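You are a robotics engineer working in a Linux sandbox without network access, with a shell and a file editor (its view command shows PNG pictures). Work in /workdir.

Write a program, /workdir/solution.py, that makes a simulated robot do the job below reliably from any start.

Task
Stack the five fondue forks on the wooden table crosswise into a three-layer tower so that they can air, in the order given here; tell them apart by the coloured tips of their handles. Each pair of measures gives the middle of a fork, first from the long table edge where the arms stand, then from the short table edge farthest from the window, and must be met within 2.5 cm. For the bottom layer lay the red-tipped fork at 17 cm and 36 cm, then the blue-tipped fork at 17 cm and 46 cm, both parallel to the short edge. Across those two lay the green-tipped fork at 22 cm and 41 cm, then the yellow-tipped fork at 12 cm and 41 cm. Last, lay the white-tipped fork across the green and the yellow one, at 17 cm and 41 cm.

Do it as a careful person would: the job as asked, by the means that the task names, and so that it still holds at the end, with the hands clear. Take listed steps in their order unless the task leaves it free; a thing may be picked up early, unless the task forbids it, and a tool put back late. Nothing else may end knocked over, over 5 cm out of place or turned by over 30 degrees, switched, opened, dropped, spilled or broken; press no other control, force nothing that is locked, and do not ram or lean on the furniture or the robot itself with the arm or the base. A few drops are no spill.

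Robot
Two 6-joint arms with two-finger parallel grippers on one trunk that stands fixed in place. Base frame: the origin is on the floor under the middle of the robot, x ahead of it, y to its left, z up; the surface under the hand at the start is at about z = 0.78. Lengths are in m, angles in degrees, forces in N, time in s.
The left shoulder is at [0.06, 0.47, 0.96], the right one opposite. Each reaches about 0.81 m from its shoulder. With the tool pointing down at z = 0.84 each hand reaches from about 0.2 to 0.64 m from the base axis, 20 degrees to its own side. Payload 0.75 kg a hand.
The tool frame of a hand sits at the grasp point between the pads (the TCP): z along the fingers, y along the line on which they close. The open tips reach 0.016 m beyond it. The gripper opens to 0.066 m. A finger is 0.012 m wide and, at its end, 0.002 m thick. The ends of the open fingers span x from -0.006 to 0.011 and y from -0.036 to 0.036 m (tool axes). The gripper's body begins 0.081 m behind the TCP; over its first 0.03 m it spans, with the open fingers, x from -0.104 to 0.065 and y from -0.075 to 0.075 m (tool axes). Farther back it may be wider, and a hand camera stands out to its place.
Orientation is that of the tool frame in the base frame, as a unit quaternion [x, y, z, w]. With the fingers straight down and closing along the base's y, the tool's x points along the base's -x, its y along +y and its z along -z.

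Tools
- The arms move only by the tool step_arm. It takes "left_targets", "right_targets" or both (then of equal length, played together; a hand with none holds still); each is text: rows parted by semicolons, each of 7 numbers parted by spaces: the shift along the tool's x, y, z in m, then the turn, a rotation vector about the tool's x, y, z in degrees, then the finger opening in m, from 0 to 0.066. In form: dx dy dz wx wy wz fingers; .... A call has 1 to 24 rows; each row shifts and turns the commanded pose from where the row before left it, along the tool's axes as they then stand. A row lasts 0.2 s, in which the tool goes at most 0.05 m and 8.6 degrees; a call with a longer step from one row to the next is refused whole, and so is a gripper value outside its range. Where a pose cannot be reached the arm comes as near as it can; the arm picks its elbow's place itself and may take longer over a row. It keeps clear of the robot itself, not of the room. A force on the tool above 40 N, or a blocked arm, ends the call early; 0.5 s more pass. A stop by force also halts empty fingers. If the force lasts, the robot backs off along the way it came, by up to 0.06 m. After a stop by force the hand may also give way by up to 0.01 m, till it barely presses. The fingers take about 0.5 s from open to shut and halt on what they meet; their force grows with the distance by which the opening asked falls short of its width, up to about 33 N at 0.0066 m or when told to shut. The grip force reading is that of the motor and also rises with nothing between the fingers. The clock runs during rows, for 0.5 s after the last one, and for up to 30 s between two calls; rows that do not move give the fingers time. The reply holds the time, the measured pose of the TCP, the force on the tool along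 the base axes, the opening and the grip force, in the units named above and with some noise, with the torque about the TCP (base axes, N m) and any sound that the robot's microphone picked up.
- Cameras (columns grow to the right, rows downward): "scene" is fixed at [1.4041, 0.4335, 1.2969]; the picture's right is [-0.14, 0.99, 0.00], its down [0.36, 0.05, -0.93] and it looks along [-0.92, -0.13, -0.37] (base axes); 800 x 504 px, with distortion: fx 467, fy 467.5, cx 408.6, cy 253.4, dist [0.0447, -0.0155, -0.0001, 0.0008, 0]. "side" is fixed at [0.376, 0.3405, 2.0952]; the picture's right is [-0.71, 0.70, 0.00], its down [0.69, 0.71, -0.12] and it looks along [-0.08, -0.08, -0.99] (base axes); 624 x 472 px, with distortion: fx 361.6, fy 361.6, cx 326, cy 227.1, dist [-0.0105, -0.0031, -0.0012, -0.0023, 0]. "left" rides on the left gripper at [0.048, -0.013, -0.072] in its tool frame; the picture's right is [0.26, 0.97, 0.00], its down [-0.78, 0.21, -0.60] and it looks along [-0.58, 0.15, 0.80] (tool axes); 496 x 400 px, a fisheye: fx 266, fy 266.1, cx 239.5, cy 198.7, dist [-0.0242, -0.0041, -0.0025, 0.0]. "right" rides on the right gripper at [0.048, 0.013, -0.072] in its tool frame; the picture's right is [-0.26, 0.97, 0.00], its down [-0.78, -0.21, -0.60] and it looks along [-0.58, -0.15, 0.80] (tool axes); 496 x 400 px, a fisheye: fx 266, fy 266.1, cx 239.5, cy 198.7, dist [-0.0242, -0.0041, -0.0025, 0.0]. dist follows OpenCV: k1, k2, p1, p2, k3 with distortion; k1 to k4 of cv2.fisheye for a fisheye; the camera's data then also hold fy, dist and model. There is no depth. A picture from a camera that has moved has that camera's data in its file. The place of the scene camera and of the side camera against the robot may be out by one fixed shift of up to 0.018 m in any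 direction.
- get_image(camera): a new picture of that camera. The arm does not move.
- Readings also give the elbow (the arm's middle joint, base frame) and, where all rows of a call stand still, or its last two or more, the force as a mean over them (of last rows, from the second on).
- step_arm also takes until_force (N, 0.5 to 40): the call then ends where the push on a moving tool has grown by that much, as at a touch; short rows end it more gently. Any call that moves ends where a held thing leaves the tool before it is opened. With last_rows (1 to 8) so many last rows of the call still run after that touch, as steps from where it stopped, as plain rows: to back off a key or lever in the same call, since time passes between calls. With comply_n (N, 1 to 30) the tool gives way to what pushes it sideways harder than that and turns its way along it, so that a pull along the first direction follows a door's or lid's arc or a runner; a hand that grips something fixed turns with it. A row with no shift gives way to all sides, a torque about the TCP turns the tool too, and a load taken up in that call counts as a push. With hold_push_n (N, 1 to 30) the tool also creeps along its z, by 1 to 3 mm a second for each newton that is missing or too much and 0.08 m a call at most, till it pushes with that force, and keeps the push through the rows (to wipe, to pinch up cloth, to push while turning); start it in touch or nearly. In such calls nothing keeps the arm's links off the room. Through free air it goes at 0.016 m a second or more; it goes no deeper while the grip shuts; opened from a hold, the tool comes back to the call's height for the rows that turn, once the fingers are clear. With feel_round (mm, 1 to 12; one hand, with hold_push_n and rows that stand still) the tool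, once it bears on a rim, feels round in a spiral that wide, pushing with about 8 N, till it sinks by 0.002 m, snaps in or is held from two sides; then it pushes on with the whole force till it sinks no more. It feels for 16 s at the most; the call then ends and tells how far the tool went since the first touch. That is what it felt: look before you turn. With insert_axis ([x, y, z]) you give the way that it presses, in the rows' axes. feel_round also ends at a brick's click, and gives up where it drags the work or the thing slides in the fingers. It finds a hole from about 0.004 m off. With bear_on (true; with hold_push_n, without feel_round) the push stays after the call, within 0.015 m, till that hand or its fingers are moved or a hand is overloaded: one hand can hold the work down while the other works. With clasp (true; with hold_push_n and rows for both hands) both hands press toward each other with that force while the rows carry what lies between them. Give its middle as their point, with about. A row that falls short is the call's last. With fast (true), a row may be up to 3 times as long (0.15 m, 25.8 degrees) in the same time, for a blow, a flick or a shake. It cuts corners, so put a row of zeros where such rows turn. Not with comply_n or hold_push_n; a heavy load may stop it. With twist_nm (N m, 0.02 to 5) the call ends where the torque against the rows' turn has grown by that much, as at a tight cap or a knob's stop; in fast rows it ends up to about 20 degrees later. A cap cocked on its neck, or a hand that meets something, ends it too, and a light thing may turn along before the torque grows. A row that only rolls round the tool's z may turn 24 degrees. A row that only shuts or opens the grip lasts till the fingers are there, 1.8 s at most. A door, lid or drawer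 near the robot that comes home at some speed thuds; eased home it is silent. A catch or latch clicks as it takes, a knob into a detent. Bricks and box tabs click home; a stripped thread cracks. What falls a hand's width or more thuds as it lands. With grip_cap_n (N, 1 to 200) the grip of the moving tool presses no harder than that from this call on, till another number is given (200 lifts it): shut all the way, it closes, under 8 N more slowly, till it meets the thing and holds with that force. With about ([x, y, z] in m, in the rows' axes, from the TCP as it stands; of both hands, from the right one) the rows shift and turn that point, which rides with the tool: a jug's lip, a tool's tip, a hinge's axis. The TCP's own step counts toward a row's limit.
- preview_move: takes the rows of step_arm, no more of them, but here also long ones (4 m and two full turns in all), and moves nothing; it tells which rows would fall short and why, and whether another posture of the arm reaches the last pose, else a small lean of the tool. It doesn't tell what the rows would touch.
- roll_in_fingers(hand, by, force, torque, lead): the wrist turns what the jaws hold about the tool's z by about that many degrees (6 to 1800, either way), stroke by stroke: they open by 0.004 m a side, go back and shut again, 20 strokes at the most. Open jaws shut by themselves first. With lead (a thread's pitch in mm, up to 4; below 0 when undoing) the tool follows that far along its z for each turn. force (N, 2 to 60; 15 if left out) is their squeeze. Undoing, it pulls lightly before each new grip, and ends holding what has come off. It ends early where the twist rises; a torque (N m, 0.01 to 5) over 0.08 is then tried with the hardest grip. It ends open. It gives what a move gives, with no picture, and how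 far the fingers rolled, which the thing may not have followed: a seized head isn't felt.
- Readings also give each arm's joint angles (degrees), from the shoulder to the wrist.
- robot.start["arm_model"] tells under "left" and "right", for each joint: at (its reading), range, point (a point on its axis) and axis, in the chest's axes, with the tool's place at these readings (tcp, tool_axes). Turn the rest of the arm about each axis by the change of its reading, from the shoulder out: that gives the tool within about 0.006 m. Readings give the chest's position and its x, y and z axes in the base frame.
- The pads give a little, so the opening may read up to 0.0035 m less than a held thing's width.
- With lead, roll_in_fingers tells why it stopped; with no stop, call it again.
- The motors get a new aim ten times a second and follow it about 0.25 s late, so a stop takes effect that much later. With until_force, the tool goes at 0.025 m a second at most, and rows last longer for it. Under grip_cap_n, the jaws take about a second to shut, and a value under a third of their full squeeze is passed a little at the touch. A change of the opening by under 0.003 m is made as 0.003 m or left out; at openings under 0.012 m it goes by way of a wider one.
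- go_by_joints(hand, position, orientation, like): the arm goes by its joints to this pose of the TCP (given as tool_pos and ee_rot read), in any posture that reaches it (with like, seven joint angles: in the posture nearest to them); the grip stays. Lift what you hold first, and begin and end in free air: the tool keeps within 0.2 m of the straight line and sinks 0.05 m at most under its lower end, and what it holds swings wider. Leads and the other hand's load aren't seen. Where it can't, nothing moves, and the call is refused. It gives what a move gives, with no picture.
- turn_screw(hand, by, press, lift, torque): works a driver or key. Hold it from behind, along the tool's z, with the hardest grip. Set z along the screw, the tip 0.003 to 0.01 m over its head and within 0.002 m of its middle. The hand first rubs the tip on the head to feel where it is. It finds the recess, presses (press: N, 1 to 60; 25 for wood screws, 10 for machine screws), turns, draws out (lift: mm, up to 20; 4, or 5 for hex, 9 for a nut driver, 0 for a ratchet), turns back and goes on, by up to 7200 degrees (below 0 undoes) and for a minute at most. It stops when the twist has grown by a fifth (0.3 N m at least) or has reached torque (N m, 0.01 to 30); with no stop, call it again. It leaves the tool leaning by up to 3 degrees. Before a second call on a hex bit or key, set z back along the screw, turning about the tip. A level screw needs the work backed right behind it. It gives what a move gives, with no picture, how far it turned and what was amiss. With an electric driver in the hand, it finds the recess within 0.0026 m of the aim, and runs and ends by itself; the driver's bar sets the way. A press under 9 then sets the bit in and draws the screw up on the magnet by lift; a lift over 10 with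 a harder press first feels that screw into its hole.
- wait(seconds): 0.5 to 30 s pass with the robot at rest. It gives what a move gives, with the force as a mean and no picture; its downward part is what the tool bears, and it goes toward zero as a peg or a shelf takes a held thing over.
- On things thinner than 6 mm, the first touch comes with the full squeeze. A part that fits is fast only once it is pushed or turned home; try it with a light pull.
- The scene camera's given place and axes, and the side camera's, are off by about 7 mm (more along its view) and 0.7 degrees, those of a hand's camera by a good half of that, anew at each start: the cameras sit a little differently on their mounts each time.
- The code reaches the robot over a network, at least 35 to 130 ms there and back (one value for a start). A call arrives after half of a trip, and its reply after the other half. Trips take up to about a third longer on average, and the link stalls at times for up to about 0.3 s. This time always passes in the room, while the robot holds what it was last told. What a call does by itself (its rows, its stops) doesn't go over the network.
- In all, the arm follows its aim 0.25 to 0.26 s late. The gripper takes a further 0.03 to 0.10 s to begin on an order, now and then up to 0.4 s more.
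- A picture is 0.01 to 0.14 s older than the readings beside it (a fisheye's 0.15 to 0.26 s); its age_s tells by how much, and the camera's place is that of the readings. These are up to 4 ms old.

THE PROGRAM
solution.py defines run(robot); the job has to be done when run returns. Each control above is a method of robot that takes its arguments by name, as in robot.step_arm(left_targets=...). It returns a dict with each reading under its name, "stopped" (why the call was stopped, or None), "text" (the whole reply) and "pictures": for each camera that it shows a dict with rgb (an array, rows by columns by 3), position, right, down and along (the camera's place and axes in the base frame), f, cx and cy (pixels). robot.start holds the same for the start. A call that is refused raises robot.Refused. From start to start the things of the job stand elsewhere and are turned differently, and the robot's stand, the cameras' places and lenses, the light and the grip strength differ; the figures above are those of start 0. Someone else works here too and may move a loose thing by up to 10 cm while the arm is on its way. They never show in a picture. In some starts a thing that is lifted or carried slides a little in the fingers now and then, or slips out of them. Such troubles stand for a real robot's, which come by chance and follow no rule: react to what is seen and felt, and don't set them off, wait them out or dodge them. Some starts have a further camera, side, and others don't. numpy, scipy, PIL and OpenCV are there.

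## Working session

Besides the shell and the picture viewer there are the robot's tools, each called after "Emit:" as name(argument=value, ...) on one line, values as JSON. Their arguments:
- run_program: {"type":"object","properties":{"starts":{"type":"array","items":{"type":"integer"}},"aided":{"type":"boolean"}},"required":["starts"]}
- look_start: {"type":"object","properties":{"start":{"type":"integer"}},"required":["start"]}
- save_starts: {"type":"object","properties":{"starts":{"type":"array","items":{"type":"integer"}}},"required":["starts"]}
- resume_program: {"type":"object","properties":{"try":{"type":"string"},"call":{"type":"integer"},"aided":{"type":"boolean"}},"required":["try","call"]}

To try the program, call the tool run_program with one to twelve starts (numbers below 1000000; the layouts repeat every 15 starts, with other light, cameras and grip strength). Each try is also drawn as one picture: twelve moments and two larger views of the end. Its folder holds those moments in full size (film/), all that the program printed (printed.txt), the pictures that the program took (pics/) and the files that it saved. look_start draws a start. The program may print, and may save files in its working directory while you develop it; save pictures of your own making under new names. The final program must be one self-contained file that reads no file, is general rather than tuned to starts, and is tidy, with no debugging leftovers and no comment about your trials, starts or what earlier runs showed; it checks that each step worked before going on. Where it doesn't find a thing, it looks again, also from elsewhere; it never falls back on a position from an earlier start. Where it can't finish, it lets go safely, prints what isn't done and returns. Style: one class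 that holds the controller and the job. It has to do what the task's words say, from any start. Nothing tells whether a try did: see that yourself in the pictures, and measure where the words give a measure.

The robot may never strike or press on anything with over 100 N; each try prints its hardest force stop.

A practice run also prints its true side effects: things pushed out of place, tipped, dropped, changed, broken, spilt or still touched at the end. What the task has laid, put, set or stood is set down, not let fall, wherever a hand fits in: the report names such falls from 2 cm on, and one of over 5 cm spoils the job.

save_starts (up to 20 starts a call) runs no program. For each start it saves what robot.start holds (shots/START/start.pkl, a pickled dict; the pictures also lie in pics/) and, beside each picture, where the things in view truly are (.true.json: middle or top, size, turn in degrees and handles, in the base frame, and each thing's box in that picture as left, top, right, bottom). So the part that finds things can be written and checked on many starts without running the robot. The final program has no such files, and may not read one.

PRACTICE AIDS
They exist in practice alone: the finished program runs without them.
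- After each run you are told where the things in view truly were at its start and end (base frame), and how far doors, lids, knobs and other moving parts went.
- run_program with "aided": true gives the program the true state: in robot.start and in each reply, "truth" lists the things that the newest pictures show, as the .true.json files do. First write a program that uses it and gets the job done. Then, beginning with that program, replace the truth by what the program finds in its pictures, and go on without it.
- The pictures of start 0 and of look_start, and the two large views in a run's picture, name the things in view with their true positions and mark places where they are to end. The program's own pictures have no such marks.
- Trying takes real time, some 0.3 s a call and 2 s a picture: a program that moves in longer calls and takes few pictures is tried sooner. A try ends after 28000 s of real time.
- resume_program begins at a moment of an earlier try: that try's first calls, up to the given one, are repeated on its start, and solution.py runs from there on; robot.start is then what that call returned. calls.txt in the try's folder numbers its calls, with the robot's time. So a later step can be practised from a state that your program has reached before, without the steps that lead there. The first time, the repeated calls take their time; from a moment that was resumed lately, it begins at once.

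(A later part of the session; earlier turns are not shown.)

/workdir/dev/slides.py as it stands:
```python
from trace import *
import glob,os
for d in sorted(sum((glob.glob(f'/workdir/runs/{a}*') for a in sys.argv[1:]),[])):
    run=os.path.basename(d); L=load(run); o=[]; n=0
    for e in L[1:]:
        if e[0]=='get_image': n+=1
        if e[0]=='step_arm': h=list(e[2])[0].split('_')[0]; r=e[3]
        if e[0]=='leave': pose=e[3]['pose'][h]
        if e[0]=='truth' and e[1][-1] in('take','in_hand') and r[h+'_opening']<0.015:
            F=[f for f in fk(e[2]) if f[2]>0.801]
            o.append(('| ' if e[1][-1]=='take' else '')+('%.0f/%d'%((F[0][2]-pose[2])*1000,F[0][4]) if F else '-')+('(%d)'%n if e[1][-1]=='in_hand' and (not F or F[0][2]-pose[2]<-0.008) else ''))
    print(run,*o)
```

View /workdir/v/o.png

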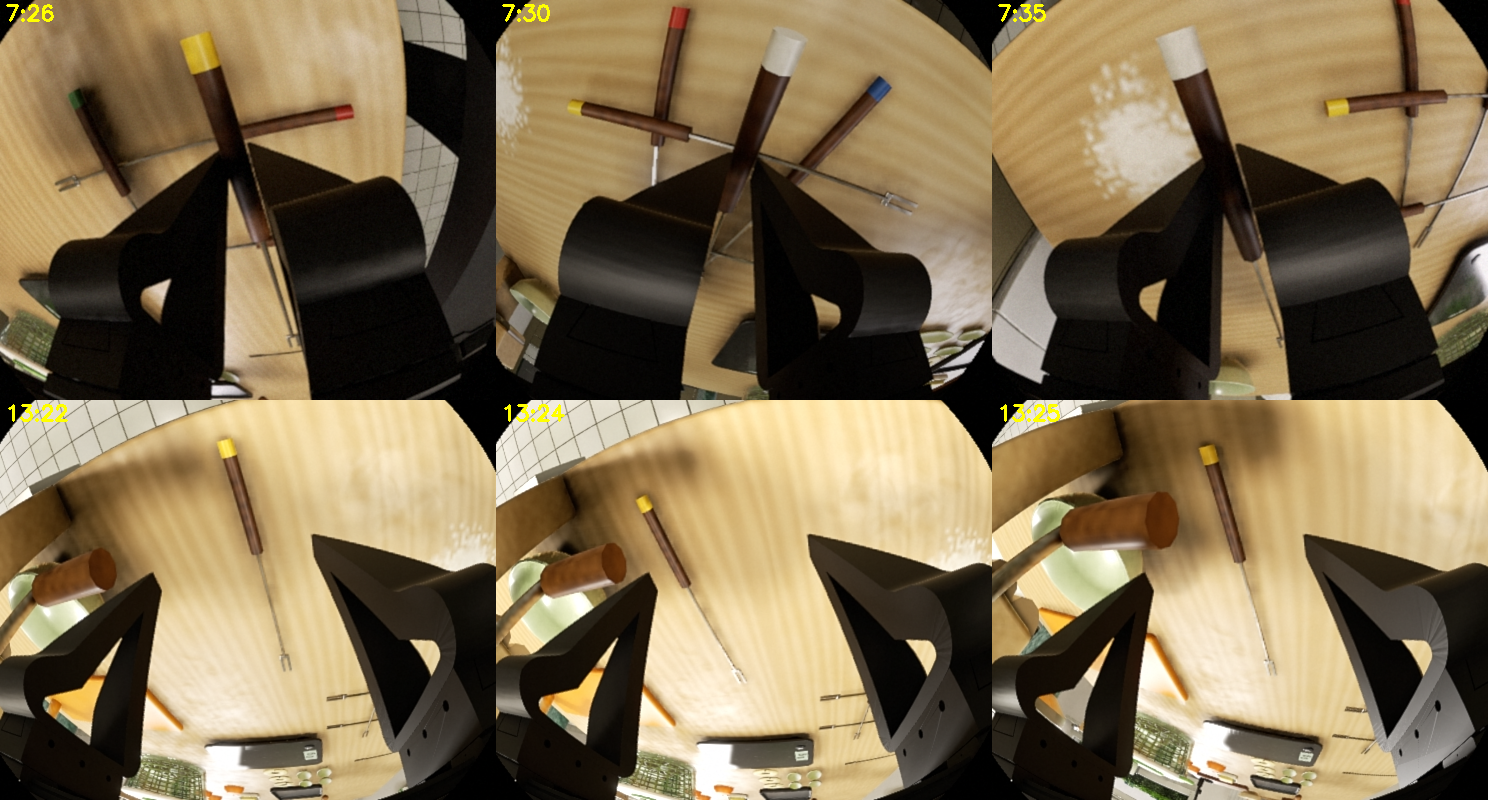

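```bash
cd /workdir/dev; sed -i "s/o=\[\]; n=0/o=[]; n=0; h='left'/" slides.py; python slides.py 006 007; python trace.py 007_start13 197 230 2 | cut -c1-160 | head -30
```

```text
006_start0 | -2/1 -1/21 | -4/3 -4/4 | 1/3 3/1 | 2/3 1/2 | -1/2 -2/11
006_start3 | 1/2 3/2 | -4/3 -2/1 | -0/2 2/11 | -1/3 -1/2 | -2/3 -3/2 | -1/1 2/20
006_start9 | -0/2 2/15 | -1/3 3/1 | -1/2 2/16 | -0/2 2/1 | -0/2 3/8
007_start1 | -4/2 -6/6 | -1/2 -7/11 | 1/1 2/1 | 2/2 -3/3 | -2/1 -6/20
007_start10 | -1/2 0/10 | -1/1 -1/1 | -1/3 0/8 | -1/3 2/1 | -1/2 0/3
007_start11 | -1/1 -3/24 | -0/2 4/9 | -1/2 0/10 | -4/6 -3/1 | -2/2 3/16
007_start12 | -1/1 -0/10 | -1/2 -4/3 | 1/2 -1/11 | 1/3 3/4 | -1/1 -6/4
007_start13 | -2/3 -2/8 | -3/3 -1/2 | -3/1 -2/8 | -10/13 -10/5(27) | -2/2 -2/1 | -1/3 -0/2
007_start14 | -4/9 -4/3 | -3/3 -5/1 | 0/3 1/2 | -0/2 -1/1 | -5/4 -7/9
007_start2 | -2/2 1/19 | -2/2 1/2 | -1/2 1/3 | 0/3 2/1 | -1/1 1/10
007_start4 | -1/11 -1/1 | 0/2 2/2 | 1/3 3/1 | 0/2 1/2 | -1/1 0/11
007_start5 | -1/1 -1/11 | -2/1 -2/1 | -1/2 -1/9 | -1/3 0/1 | -1/1 -2/3
007_start6 | 0/2 -6/17 | -0/2 2/1 | -0/2 -0/0 | -0/2 -0/1 | -4/13 -3/12
007_start7 | -2/2 -3/19 | -1/2 2/1 | -0/2 -0/3 | -1/2 0/1 | -3/2 -27/18(30) | 9/5 8/5 | 14/12 -1/5
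007_start8 | -2/2 0/22 | -2/2 -1/2 | -2/3 -1/1 | -1/3 -2/3 | -2/2 -0/9
       travel r [0.590 -0.324 0.8907 91 -4.8 0.1] lag [3. 4. 9.] F [-23.2, -5.5, -1.3] 0.0658
    pic 24 r [0.590 -0.324 0.8907 91 -4.8 0.1] {'yellow': '0.658 -0.223 96'}
     take -> False
        truth [(0.65, -0.227, 0.785, 96.0, 0), (0.421, -0.044, 0.785, -2.0, 0)]
197 free_place ['yellow']
    -> right -0.07 25.0 [0.665 -0.292 0.7850 96 -20.0 -2.0] [0.480 -0.350 0.7850 90 0.0 -2.0]
197 take ['yellow']
       travel r [0.632 -0.308 0.8709 96 -19.1 -1.5] lag [ 3.  1. -5.] F [20.9, 6.4, -0.4] 0.0658
    pic 25 r [0.632 -0.308 0.8709 96 -19.1 -1.5] {'yellow': '0.657 -0.224 96'}
       settle r [0.654 -0.301 0.8340 96 -21.2 -1.8] lag [ 3.  1. 11.] F [-17.0, -5.8, 2.0] 0.0658
       settle r [0.653 -0.301 0.8183 96 -20.0 -2.0] lag [ 3.  1. 12.] F [-20.2, -6.1, 3.1] 0.0658
    pic 26 r [0.653 -0.301 0.8183 96 -20.0 -2.0] {'yellow': '0.659 -0.224 95'}
       fingers r [0.654 -0.300 0.8190 96 -20.1 -2.1] lag [ 4.  2. 13.] F [-21.9, -7.3, 2.5] 0.0338
        truth [(0.65, -0.227, 0.785, 96.0, 0), (0.421, -0.044, 0.785, -2.0, 0)]
       settle r [0.660 -0.296 0.8047 96 -19.8 -2.0] lag [ 5.  1. 13.] F [-23.4, -8.5, 2.9] 0.0338
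       lower r [0.667 -0.293 0.7949 95 -19.8 -2.2] lag [ 6.  1. 14.] F [-24.5, -8.7, 3.8] 0.0338
       lower r [0.667 -0.293 0.7949 95 -19.9 -2.1] lag [ 6.  1. 20.] F [-21.6, -6.7, 9.7] 0.034
       lower r [0.669 -0.293 0.7950 96 -20.2 -2.1] lag [ 8.  1. 26.] F [-26.0, -8.8, 13.7] 0.0345
       lower r [0.668 -0.293 0.7949 95 -20.1 -2.1] lag [ 7.  1. 12.] F [-1.9, -1.6, 2.5] 0.0336
       fingers r [0.668 -0.293 0.7945 96 -20.2 -1.8] lag [ 7.  1. 11.] F [17.9, 5.5, 5.5] 0.0106
        truth [(0.657, -0.226, 0.785, 97.0, 4), (0.421, -0.044, 0.785, -2.0, 0)]
       rise r [0.660 -0.294 0.8109 96 -17.5 -1.3] lag [ -0.  -0. -18.] F [4.2, 1.7, -9.4] 0.0099
       rise r [0.660 -0.293 0.8395 96 -17.4 -1.7] lag [ -1.   1. -18.] F [0.1, 0.1, -8.4] 0.0099
     take -> True
        truth [(0.651, -0.226, 0.829, 96.0, 13), (0.421, -0.044, 0.785, -2.0, 0)]
219 put ['yellow']
       put r [0.480 -0.350 0.8528 90 0.5 -1.5] lag [ 4.  3. -5.] F [17.6, 5.2, -5.9] 0.0099
     in_hand -> -0.06713348221024372
        truth [(0.477, -0.283, 0.843, 90.0, 5), (0.421, -0.044, 0.785, -2.0, 0)]
       put r [0.486 -0.350 0.8136 89 -1.1 -2.1] lag [ 8.  3. 13.] F [3.0, 0.3, 5.1] 0.0099
```

```bash
cd /workdir/dev; for a in "007_start10 33 44" "007_start2 33 54" "007_start5 82 97" "007_start6 152 170" "007_start7 33 48" "006_start9 262 285"; do echo == $a; python trace.py $a 0 | grep -v "pic 9 \|^table" | cut -c1-150; done
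```

```text
== 007_start10 33 44
    pic 10 l [0.312 0.210 0.8788 -11 0.4 -1.1] {'blue': '0.416 0.243 -0', 'white': '0.424 0.277 0', 'red': '0.389 0.220 0'}
     take -> False
39 take ['red']
    pic 11 l [0.310 0.218 0.8799 -1 0.3 -1.3] {'blue': '0.416 0.243 -0', 'white': '0.423 0.275 -1', 'red': '0.389 0.219 0'}
== 007_start2 33 54
33 take ['red']
    pic 10 l [0.264 0.176 0.8816 1 0.8 -3.8] {'red': '0.343 0.179 1', 'white': '0.382 0.319 0'}
    pic 11 l [0.264 0.179 0.8181 0 0.1 -3.9] {}
44 take>search ['red']
    pic 12 l [0.357 0.203 0.9833 0 -1.3 14.7] {'red': '0.379 0.132 2', 'white': '0.384 0.319 0', 'blue': '0.407 0.209 0'}
     take -> False
49 take ['red']
    pic 13 l [0.301 0.130 0.8887 2 0.4 -4.3] {'red': '0.378 0.133 1', 'white': '0.382 0.320 1', 'blue': '0.404 0.210 1'}
== 007_start5 82 97
    pic 14 l [0.282 0.297 0.8798 -1 0.0 2.2] {'white': '0.388 0.440 -1', 'blue': '0.358 0.301 0'}
    pic 15 l [0.283 0.301 0.8197 0 -0.1 -0.1] {'white': '0.388 0.435 -3'}
87 take>search ['blue']
    pic 16 l [0.359 0.359 0.9799 0 -1.1 14.6] {'white': '0.385 0.442 -0', 'blue': '0.382 0.262 2'}
     take -> False
92 take ['blue']
    pic 17 l [0.308 0.258 0.8882 2 -0.2 0.1] {'white': '0.388 0.442 -0', 'blue': '0.382 0.257 1'}
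== 007_start6 152 170
    pic 21 r [0.374 -0.340 0.8893 89 -0.2 -0.4] {'green': '0.374 -0.264 90', 'yellow': '0.499 -0.268 90'}
    pic 22 r [0.377 -0.336 0.8209 90 -0.6 0.1] {'yellow': '0.502 -0.270 87'}
158 take>search ['green']
    pic 23 r [0.360 -0.201 0.9839 1 0.1 14.9] {'blue': '0.370 0.008 -1', 'green': '0.324 -0.278 85'}
     take -> False
164 take ['green']
    pic 24 r [0.316 -0.352 0.8808 84 0.2 -0.6] {'green': '0.328 -0.276 85', 'yellow': '0.498 -0.269 91'}
== 007_start7 33 48
    pic 10 l [0.278 0.170 0.8818 1 0.8 -3.6] {'red': '0.359 0.173 1', 'white': '0.342 0.316 1', 'blue': '0.384 0.266 0'}
    pic 11 l [0.281 0.175 0.8174 1 0.2 -3.7] {'red': '0.380 0.125 3', 'white': '0.340 0.316 1'}
     take -> False
43 take ['red']
    pic 12 l [0.299 0.123 0.8882 4 -0.3 -4.4] {'red': '0.380 0.125 3', 'white': '0.342 0.315 0', 'blue': '0.383 0.266 1'}
== 006_start9 262 285
    pic 29 r [0.377 -0.062 0.9063 90 11.1 1.6] {'blue': '0.474 0.065 -1', 'green': '0.519 0.011 90', 'red': '0.471 -0.037 -0', 'yellow': '0.419 0.012 
    laid 4
264 take ['white']
    pic 30 l [0.354 0.305 0.8899 2 -0.5 -2.3] {'white': '0.434 0.304 1'}
    pic 31 l [0.361 0.301 0.8198 1 -0.0 -2.5] {}
272 take>search ['white']
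    pic 32 l [0.457 0.263 0.9826 -70 -0.4 14.2] {'white': '0.412 0.210 4'}
     take -> False
279 take ['white']
    pic 33 l [0.333 0.205 0.8775 4 0.8 -1.0] {'blue': '0.474 0.054 -0', 'white': '0.410 0.210 4'}
```

```bash
cd /workdir/dev; wc -l main.py; sed -n 1,420p main.py
```

```text
783 main.py
"""Stack five fondue forks crosswise into a three-layer tower on the wooden table.

The hand cameras measure the table's edges, which gives the goals and also the
error of each arm's joint readings. Each fork is then found by its handle and
coloured tip, taken under the camera's eye, laid by touch and checked in a picture.

A hand's pose is [x, y, z, yaw, roll, pitch] of the point between its fingertips;
yaw points from a held fork's handle to its tines. Lengths in m, angles in degrees.
"""
from types import SimpleNamespace

import cv2
import numpy as np
from scipy import ndimage
from scipy.optimize import least_squares
from scipy.spatial.transform import Rotation

# The steps in their order: distance from the long edge and from the short edge,
# direction against the short edge, and the height at which the handle comes to lie.
STEPS = {
    "red": (0.17, 0.36, 0, 0.005),
    "blue": (0.17, 0.46, 0, 0.005),
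    "green": (0.22, 0.41, 90, 0.009),
    "yellow": (0.12, 0.41, 90, 0.015),
    "white": (0.17, 0.41, 0, 0.019),
}
ORDER = list(STEPS)
TABLE = 0.78
ROUNDING = 0.003  # seen from above the table, its rounded edges lie this far in

# A fork: places along it from its middle, and the handle's radius.
TIP_END, HANDLE_BACK, HANDLE_FRONT, GRIP = -0.12, -0.108, -0.032, -0.07
GRIPS = (GRIP, -0.055, -0.085, -0.042, -0.097)
RADIUS = 0.005
LYING = TABLE + RADIUS
# Tips against the table's wood, as log(R/G) and log(B/G), and the scatter of each.
TINTS = {
    "red": ((0.72, 0.12), (0.32, 0.25)),
    "blue": ((-0.39, 0.68), (0.25, 0.27)),
    "green": ((-0.45, -0.27), (0.25, 0.30)),
    "yellow": ((0.05, -0.80), (0.22, 0.48)),
    "white": ((-0.13, 0.30), (0.14, 0.17)),
}

# The robot. Points of the hand are in the tool frame.
SHOULDER = {"left": np.array([0.06, 0.47, 0.96]), "right": np.array([0.06, -0.47, 0.96])}
PARK = {"left": np.array([0.32, 0.36, 1.0, 0, 0, 0]), "right": np.array([0.32, -0.36, 1.0, 0, 0, 0])}
# Where each hand sees all tips of the tower: from the two edges, height, yaw, roll and pitch.
OVERVIEW = {"left": (0.10, 0.40, 0.16, 90, 0, 30), "right": (0.08, 0.34, 0.14, 90, 10, 0)}
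DOWN = Rotation.from_quat([0, 1, 0, 0])
PAD = np.array([0.002, 0, 0.011])
WRIST = np.array([0, 0, -0.2])
BODY = np.array([[x, y, -0.081] for x in (-0.104, 0.065) for y in (-0.075, 0.075)])
EASY_REACH, FULL_REACH = 0.54, 0.583
PLATFORM_FRONT = 0.2
WIDE = 0.066
CARRY = 0.84
JOINT_DOUBT = np.array([1.5, 1.5, 0.01, 1.5, 3.0, 3.0, 4.0])
# One finger as its camera sees it (y from the inner face): its outline near the tip,
# and the hulls of its blade and its knuckle.
OUTLINE = np.array([[-0.0065, 0, -0.0105], [-0.0016, 0, 0.0157], [0.0088, 0, 0.0158], [0.016, 0.0212, -0.0255]])
BLADE = np.array([[-0.0016, 0, 0.0157], [0.0088, 0, 0.0158], [0.0088, 0.002, 0.0158], [0.0195, 0.03, -0.042],
                  [-0.0165, 0, -0.064], [0.017, 0, -0.03], [0, 0.05, -0.075], [-0.0165, 0, -0.075]])
KNUCKLE = np.array([[0.0163 + 0.0112 * np.cos(a), y, -0.05 + 0.0112 * np.sin(a)]
                    for a in np.radians(range(0, 360, 30)) for y in (0, 0.026)]
                   + [[-0.007, 0.048, -0.06], [-0.01, 0, -0.07], [-0.01, 0.048, -0.07]])


class ForkTower:
    """The controller of both arms, the vision and the job."""

    def __init__(self, robot):
        self.robot = robot
        self.state = robot.start
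        self.model = robot.start["arm_model"]
        self.chest = np.array(robot.start["chest position"])
        self.offsets = {hand: np.zeros(7) for hand in SHOULDER}
        self.command = {hand: self.reading(hand) for hand in SHOULDER}
        self.opening = dict.fromkeys(SHOULDER, WIDE)
        self.mount = {hand: self.find_mount(hand, robot.start["pictures"][hand]) for hand in SHOULDER}
        self.hand = None                          # the hand at work; the other is parked
        self.table = np.array([0.25, -0.45, 0.0])  # corner and direction, till measured
        self.surveys = []
        self.forks = {}
        self.level = dict.fromkeys(ORDER, LYING)
        self.laid = 0

    # ------------------------------------------------------------------ geometry

    @staticmethod
    def along(yaw):
        return np.array([np.cos(np.radians(yaw)), np.sin(np.radians(yaw)), 0.0])

    @staticmethod
    def bearing(vector):
        return np.degrees(np.arctan2(vector[1], vector[0]))

    @staticmethod
    def wrap(angle):
        return (angle + 180) % 360 - 180

    @staticmethod
    def turn(pose):
        return Rotation.from_euler("ZXY", pose[..., 3:], degrees=True) * DOWN

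    def as_pose(self, hand, pad, turn):
        """The pose with its yaw counted the way that the wrist can turn."""
        yaw, roll, pitch = (turn * DOWN.inv()).as_euler("ZXY", degrees=True)
        heading = self.bearing(pad + turn.apply(WRIST - PAD) - SHOULDER[hand])
        return np.r_[pad, heading + self.wrap(yaw - heading), roll, pitch]

    def on_table(self, from_long, from_short, z, yaw=0):
        """A fork's place, or a hand's, measured from the table's two edges."""
        x, y, skew = self.table
        middle = [x, y, z] + from_long * self.along(skew) + from_short * self.along(skew + 90)
        return SimpleNamespace(middle=middle, yaw=yaw + skew)

    def goal(self, colour):
        from_long, from_short, yaw, height = STEPS[colour]
        return self.on_table(from_long, from_short, TABLE + height, yaw)

    def spine(self, fork):
        return fork.middle + np.linspace(TIP_END, -TIP_END, 41)[:, None] * self.along(fork.yaw)

    def gap(self, points, fork):
        """The least distance, seen from above, from these points to a fork."""
        return np.linalg.norm((np.atleast_2d(points)[:, None] - self.spine(fork))[..., :2], axis=2).min()

    def near(self, fork, place, distance, angle):
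        return (np.linalg.norm((fork.middle - place.middle)[:2]) < distance
                and abs(self.wrap(fork.yaw - place.yaw)) < angle)

    # ------------------------------------------------------------------ arms

    def chain(self, hand, joints):
        """How far these joint angles turn and shift the tool from the arm model's posture."""
        model = self.model[hand]
        turns = Rotation.from_rotvec(np.radians(joints - model["at"])[:, None] * model["axis"]).as_matrix()
        turn, shift = np.eye(3), np.zeros(3)
        for step, point in zip(turns, model["point"] + self.chest):
            turn, shift = turn @ step, shift + turn @ (point - step @ point)
        return turn, shift

    def error(self, hand, joints):
        """The turn and shift that take the hand from where it is read to where it is."""
        read_turn, read_shift = self.chain(hand, joints)
        true_turn, true_shift = self.chain(hand, joints + self.offsets[hand])
        turn = true_turn @ read_turn.T
        return turn, true_shift - turn @ read_shift

    def joints(self, hand):
        return np.array(self.state[hand + "_joint angles"])

    def reading(self, hand):
        turn = Rotation.from_quat(self.state[hand + "_ee_rot"])
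        return self.as_pose(hand, self.state[hand + "_tool_pos"] + turn.apply(PAD), turn)

    def pose(self, hand):
        read = self.reading(hand)
        turn, shift = self.error(hand, self.joints(hand))
        return self.as_pose(hand, turn @ read[:3] + shift, Rotation.from_matrix(turn) * self.turn(read))

    def aim(self, hand, goal):
        """The command that would bring a frictionless arm to this pose."""
        turn, _ = self.error(hand, self.joints(hand))
        pad = goal[:3] + (self.reading(hand) - self.pose(hand))[:3]
        return self.as_pose(hand, pad, Rotation.from_matrix(turn.T) * self.turn(goal))

    def drive(self, hand, command, opening=None, step=0.03):
        """Takes the commanded pose straight to a new one, as far as the arm reaches, and lets it come to rest."""
        if opening is not None:
            self.opening[hand] = opening
        way = command - self.command[hand]
        count = int(max(np.linalg.norm(way[:3]) / step, np.linalg.norm(way[3:]) / 7)) + 1
        poses = np.vstack([np.linspace(self.command[hand], command, count + 1), command, command])
        turns = self.turn(poses)
        arms = poses[1:, :3] + turns[1:].apply(WRIST - PAD) - SHOULDER[hand]
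        spare = np.sqrt((FULL_REACH ** 2 - arms[:, 2:] ** 2) / np.sum(arms[:, :2] ** 2, axis=1, keepdims=True))
        poses[1:, :2] += arms[:, :2] * np.minimum(spare - 1, 0)
        shifts = turns[:-1].inv().apply(np.diff(poses[:, :3] - turns.apply(PAD), axis=0))
        twists = (turns[:-1].inv() * turns[1:]).as_rotvec(degrees=True)
        rows = [" ".join(f"{v:.6f}" for v in (*shift, *twist, self.opening[hand]))
                for shift, twist in zip(shifts, twists)]
        for first in range(0, len(rows), 24):
            self.state = self.robot.step_arm(**{hand + "_targets": ";".join(rows[first:first + 24])})
            if self.state["stopped"]:
                self.command[hand] = self.reading(hand)
                raise InterruptedError(self.state["stopped"])
            if "out of reach" in self.state["text"]:
                self.state = self.robot.wait(seconds=0.5)
                self.command[hand] = self.reading(hand)
                return
        self.command[hand] = poses[-1]

    def fingers(self, hand, opening):
        self.drive(hand, self.command[hand], opening)

    def nudge(self, hand, way, step=0.01):
        self.drive(hand, self.command[hand] + np.pad(way, (0, 6 - len(way))), step=step)

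    def settle(self, hand, goal, within=0.002):
        """Works off what friction leaves between the hand and a nearby pose."""
        slack = np.array([0.03, 0.03, 0.035, 6, 6, 6])
        for _ in range(4):
            miss = goal - self.pose(hand)
            miss[3] = self.wrap(miss[3])
            if np.linalg.norm(miss[:3]) < within and np.linalg.norm(miss[3:]) < 1.5:
                return
            aim = self.aim(hand, goal)
            self.drive(hand, np.clip(self.command[hand] + miss, aim - slack, aim + slack), step=0.015)

    def rise(self, hand, height):
        """Goes straight up till the fingertips are at this height."""
        for _ in range(3):
            short = height - self.pose(hand)[2]
            if short < 0.008:
                return
            self.nudge(hand, [0, 0, short], step=0.015)

    def lower(self, hand, goal):
        """Sinks in short steps to this pose or to a touch; tells how far above it that ended."""
        pressed, friction = 0.0, np.inf
        for _ in range(12):
            miss = goal - self.pose(hand)
            above = -miss[2]
            if above < -0.002 or pressed > (0.002 if above < 0.005 else 0.012):
                break
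            sink = np.clip(above - 0.004, 0.003, 0.01)
            self.nudge(hand, [*(miss[:2] * (above > 0.012)), -sink], step=0.004)
            went = above - (self.pose(hand)[2] - goal[2])
            push = self.state[hand + "_ft_force"][2]
            friction = min(friction, max(push, 6))
            pressed = pressed + sink - went if went < 0.5 * sink or push > friction + 7 else 0.0
            if push > friction + 7:
                break
        self.nudge(hand, [0, 0, pressed + 0.002])
        return self.pose(hand)[2] - goal[2]

    def travel(self, hand, goal):
        """Takes an empty hand to a pose above the things, once the other has made room."""
        if self.hand not in (None, hand):
            self.travel(self.hand, PARK[self.hand])
        self.hand = hand
        self.rise(hand, TABLE + 0.07)
        self.drive(hand, self.aim(hand, goal), WIDE, step=0.04)

    def holds(self, hand):
        return self.opening[hand] == 0 and self.state[hand + "_opening"] > 0.0015

    def strain(self, hand, poses):
        """What each pose costs: lean and a stretched arm; no end of it if out of reach or at the platform."""
        turns = self.turn(poses)
        reach = np.linalg.norm(poses[:, :3] + turns.apply(WRIST - PAD) - SHOULDER[hand], axis=1)
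        rear = poses[:, 0] + (turns.as_matrix()[:, 0] @ (BODY - PAD).T).min(axis=1)
        cost = (poses[:, 4] / 10) ** 2 + (poses[:, 5] / 8) ** 2 + (np.maximum(reach - EASY_REACH, 0) / 0.02) ** 2
        return np.where((reach < FULL_REACH - 0.005) & (rear > PLATFORM_FRONT), cost, np.inf)

    def route(self, source, target, grip=GRIP):
        """The easiest way for one hand to bring a fork from one place to another."""
        rolls, pitches = np.meshgrid(np.arange(-22, 23, 2.0), np.arange(-20, 25, 2.0))
        best = SimpleNamespace(cost=np.inf)
        for hand in SHOULDER:
            poses, costs = [], []
            for place, dislike in ((source, 20), (target, 0)):
                pad = place.middle + grip * self.along(place.yaw)
                pose = np.c_[np.tile([*pad, place.yaw], (rolls.size, 1)), rolls.ravel(), pitches.ravel()]
                cost = self.strain(hand, pose).reshape(rolls.shape) + dislike * (abs(rolls) > 12)
                poses.append(pose.reshape(*rolls.shape, 6)[np.arange(len(cost)), cost.argmin(axis=1)])
                costs.append(cost.min(axis=1))
            total = costs[0] + costs[1]
            if total.min() < best.cost:
                pick, place = (pose[total.argmin()] for pose in poses)
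                best = SimpleNamespace(cost=total.min(), hand=hand, grip=grip, pick=pick, place=place)
        return best

    # ------------------------------------------------------------------ cameras

    @staticmethod
    def project(picture, points):
        """Where points, given in a fisheye camera's axes, lie in its picture."""
        off_axis = np.hypot(points[..., 0], points[..., 1]) + 1e-9
        angle = np.arctan2(off_axis, points[..., 2])
        bent = angle * np.polyval([*picture["dist"][3::-1], 1], angle ** 2)
        flat = points[..., :2] * (bent / off_axis)[..., None]
        return (flat * [picture["f"], picture["fy"]] + [picture["cx"], picture["cy"]]).astype(np.float32)

    @staticmethod
    def axes(picture):
        return Rotation.from_matrix(np.array([picture[k] for k in ("right", "down", "along")]).T).as_matrix()

    def both_fingers(self, hand, points):
        spread = points + [0, self.state[hand + "_opening"] / 2, 0]
        return np.stack([spread * [1, -1, 1], spread])

    def find_mount(self, hand, picture):
        """The camera's axes and place on the hand, the place set right by the fingers' outline."""
        tool = Rotation.from_quat(self.state[hand + "_ee_rot"]).as_matrix()
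        axes = tool.T @ self.axes(picture)
        given = tool.T @ (np.array(picture["position"]) - self.state[hand + "_tool_pos"])
        spans = (np.linspace(0, 0.95, 12), np.linspace(0.15, 0.85, 8), np.linspace(0.04, 0.7, 14))
        edge, ahead = (self.both_fingers(hand, np.vstack(
            [a + (span + extra)[:, None] * (b - a) for a, b, span in zip(OUTLINE, OUTLINE[1:], spans)]))
            for extra in (0, 0.01))
        tangent = self.project(picture, (ahead - given) @ axes) - self.project(picture, (edge - given) @ axes)
        outward = tangent[..., ::-1] * [[[-1, 1]], [[1, -1]]] / np.linalg.norm(tangent, axis=2, keepdims=True)
        light = cv2.GaussianBlur(picture["rgb"][..., 0].astype(np.float32), (0, 0), 1.0) + 25
        place = given
        for pitch, count, width, image in ((0.0015, 12, 3, np.log(light)), (0.0005, 5, 1.5, light),
                                           (0.0002, 4, 1, light)):
            trials = place + pitch * (np.indices([2 * count + 1] * 3).reshape(3, -1).T - count)
            pixels = self.project(picture, (edge - trials[:, None, None]) @ axes)
            outer, inner = (ndimage.map_coordinates(image, (pixels + side * outward).T[::-1], order=1, mode="nearest")
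                            for side in (width, -width))
            place = trials[(outer - inner).mean(axis=(0, 1)).argmax()]
        return SimpleNamespace(axes=axes, place=place, shift=place - given)

    def look(self, hand):
        """A hand camera's picture as tints against the wood, with the fingers blanked."""
        picture = self.robot.get_image(camera=hand)["pictures"][hand]
        mount = self.mount[hand]
        rgb = cv2.GaussianBlur(picture["rgb"].astype(np.float32), (0, 0), 0.6)
        hidden = np.zeros(rgb.shape[:2], np.uint8)
        for hull in (*self.both_fingers(hand, BLADE), *self.both_fingers(hand, KNUCKLE)):
            pixels = self.project(picture, (hull - mount.place) @ mount.axes)
            cv2.fillConvexPoly(hidden, cv2.convexHull(pixels.round().astype(np.int32)), 1)
        rows, columns = np.indices(hidden.shape)
        shown = cv2.dilate(hidden, np.ones((5, 5), np.uint8)) == 0
        shown &= np.hypot(columns - picture["cx"], rows - picture["cy"]) < 1.04 * picture["f"]
        red, green, blue = np.log(rgb + 12).transpose(2, 0, 1)
        warmth = rgb[..., 0] - rgb[..., 2]
        tints = np.dstack([red - green, blue - green, green, warmth])
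        wood = np.median(tints[shown & (warmth >= np.percentile(warmth[shown], 60))], axis=0)
        tints[..., :3] -= wood[:3]
        tints[..., 3] /= wood[3]
        tints[~shown] = np.nan
        axes = self.axes(picture)
        return self.locate(SimpleNamespace(
            hand=hand, picture=picture, tints=tints, joints=self.joints(hand), pad=self.reading(hand)[:3],
            read_axes=axes, read_eye=picture["position"] + axes @ mount.axes.T @ mount.shift))

    def locate(self, view):
        """Gives a view its camera's true place, as far as the arm's error is known."""
        turn, shift = self.error(view.hand, view.joints)
        view.axes, view.eye = turn @ view.read_axes, turn @ view.read_eye + shift
        view.stray = turn @ view.pad + shift - view.pad
        return view

    def sample(self, view, points):
        """The tints at a grid of points; NaN where hidden or seen too aslant."""
        rays = points - view.eye
        pixels = self.project(view.picture, rays @ view.axes)
        tints = cv2.remap(view.tints, pixels, None, cv2.INTER_LINEAR, borderValue=[np.nan] * 4)
        tints[np.hypot(rays[..., 0], rays[..., 1]) > -2 * rays[..., 2]] = np.nan
        return tints

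    @staticmethod
    def is_wood(tints):
        return (abs(tints[..., 0]) < 0.13) & (abs(tints[..., 1]) < 0.17) & (tints[..., 2] > -1.3)

    @staticmethod
    def brownness(tints):
        """Like a handle: redder and darker than the table, and not yellow; 0 where hidden."""
        brown = tints[..., 0] - 0.02 * tints[..., 2] + 0.3 * np.minimum(tints[..., 1] + 0.15, 0)
        return np.nan_to_num(brown).clip(-0.05, 0.4)

    @staticmethod
    def cast(eye, rays, z):
        return eye + rays * ((z - eye[2]) / rays[..., 2:])

    # ------------------------------------------------------------------ the table

    def edge_rays(self, view, edge, window):
        """Camera rays to the long (0) or short (1) edge, sought this far around where it is thought to be."""
        inward, lengthwise = self.along(self.table[2] + 90 * edge), self.along(self.table[2] + 90 - 90 * edge)
        stations, depths = np.arange(-window, 1.0, 0.004), np.arange(-window, window, 0.0005)
        grid = [*self.table[:2], TABLE] + stations[:, None, None] * lengthwise + depths[:, None] * inward
        warmth = self.sample(view, grid)[..., 3]
        outside, inside = np.fmax.accumulate(warmth, axis=1)[:, :-16], warmth[:, 16:]
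        steps = np.nan_to_num((warmth[:, 11:-5] - warmth[:, 5:-11]) * ((inside > 0.4) & (outside < 0.6 * inside)))
        rows = np.flatnonzero(steps.max(axis=1) > 0.2)
        columns = steps[rows].argmax(axis=1) + 8
        best = np.zeros(len(rows), bool)
        for slope in np.arange(-0.4, 0.4, 0.006) if len(rows) else ():
            across = depths[columns] - slope * stations[rows]
            agree = abs(across - across[:, None]) < 0.0015
            best = max(best, agree[agree.sum(axis=1).argmax()], key=np.sum)
        best &= best.sum() >= 10
        return (grid[rows[best], columns[best]] - view.eye) @ view.axes

    def edge_misfit(self, view, edge):
        """How far a view's edge points lie from the table's edge, against what a picture can tell."""
        points = self.cast(view.eye, view.edges[edge] @ view.axes.T, TABLE)
        off = (points - [*self.table[:2], 0]) @ self.along(self.table[2] + 90 * edge) - ROUNDING
        blur = 0.004 * np.sum((points - view.eye) ** 2, axis=1) / (view.eye[2] - TABLE)
        return off / blur / np.sqrt(max(len(points), 1))

    def adjust(self):
        """Fits the table's corner and direction and the joints' offsets to the edges seen, less any false one."""
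        def misfit(values):
            self.table, self.offsets = values[:3], {"left": values[3:10], "right": values[10:]}
            terms = [[self.table[2] / 1.5], *(offsets / JOINT_DOUBT for offsets in self.offsets.values())]
            for view in self.surveys:
                terms.append(self.locate(view).stray / [0.008, 0.008, 0.004])
                terms += [self.edge_misfit(view, edge) for edge in (0, 1)]
            return np.concatenate(terms)

        start = np.r_[self.table, self.offsets["left"], self.offsets["right"]]
        misfit(least_squares(misfit, start, x_scale=np.r_[0.01, 0.01, np.ones(15)]).x)
        worst, view, edge = max(((np.linalg.norm(self.edge_misfit(view, edge)), view, edge)
                                 for view in self.surveys for edge in (0, 1)), key=lambda entry: entry[0])
        if worst > 5:
            view.edges[edge] = np.zeros((0, 3))
            self.adjust()

    def survey(self, hand, pose, window):
        """Looks at the table's edges from a pose; tells which of the two showed."""
        self.travel(hand, np.array(pose, float))
        view = self.look(hand)
        view.edges = [self.edge_rays(view, edge, window) for edge in (0, 1)]
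        self.surveys.append(view)
```

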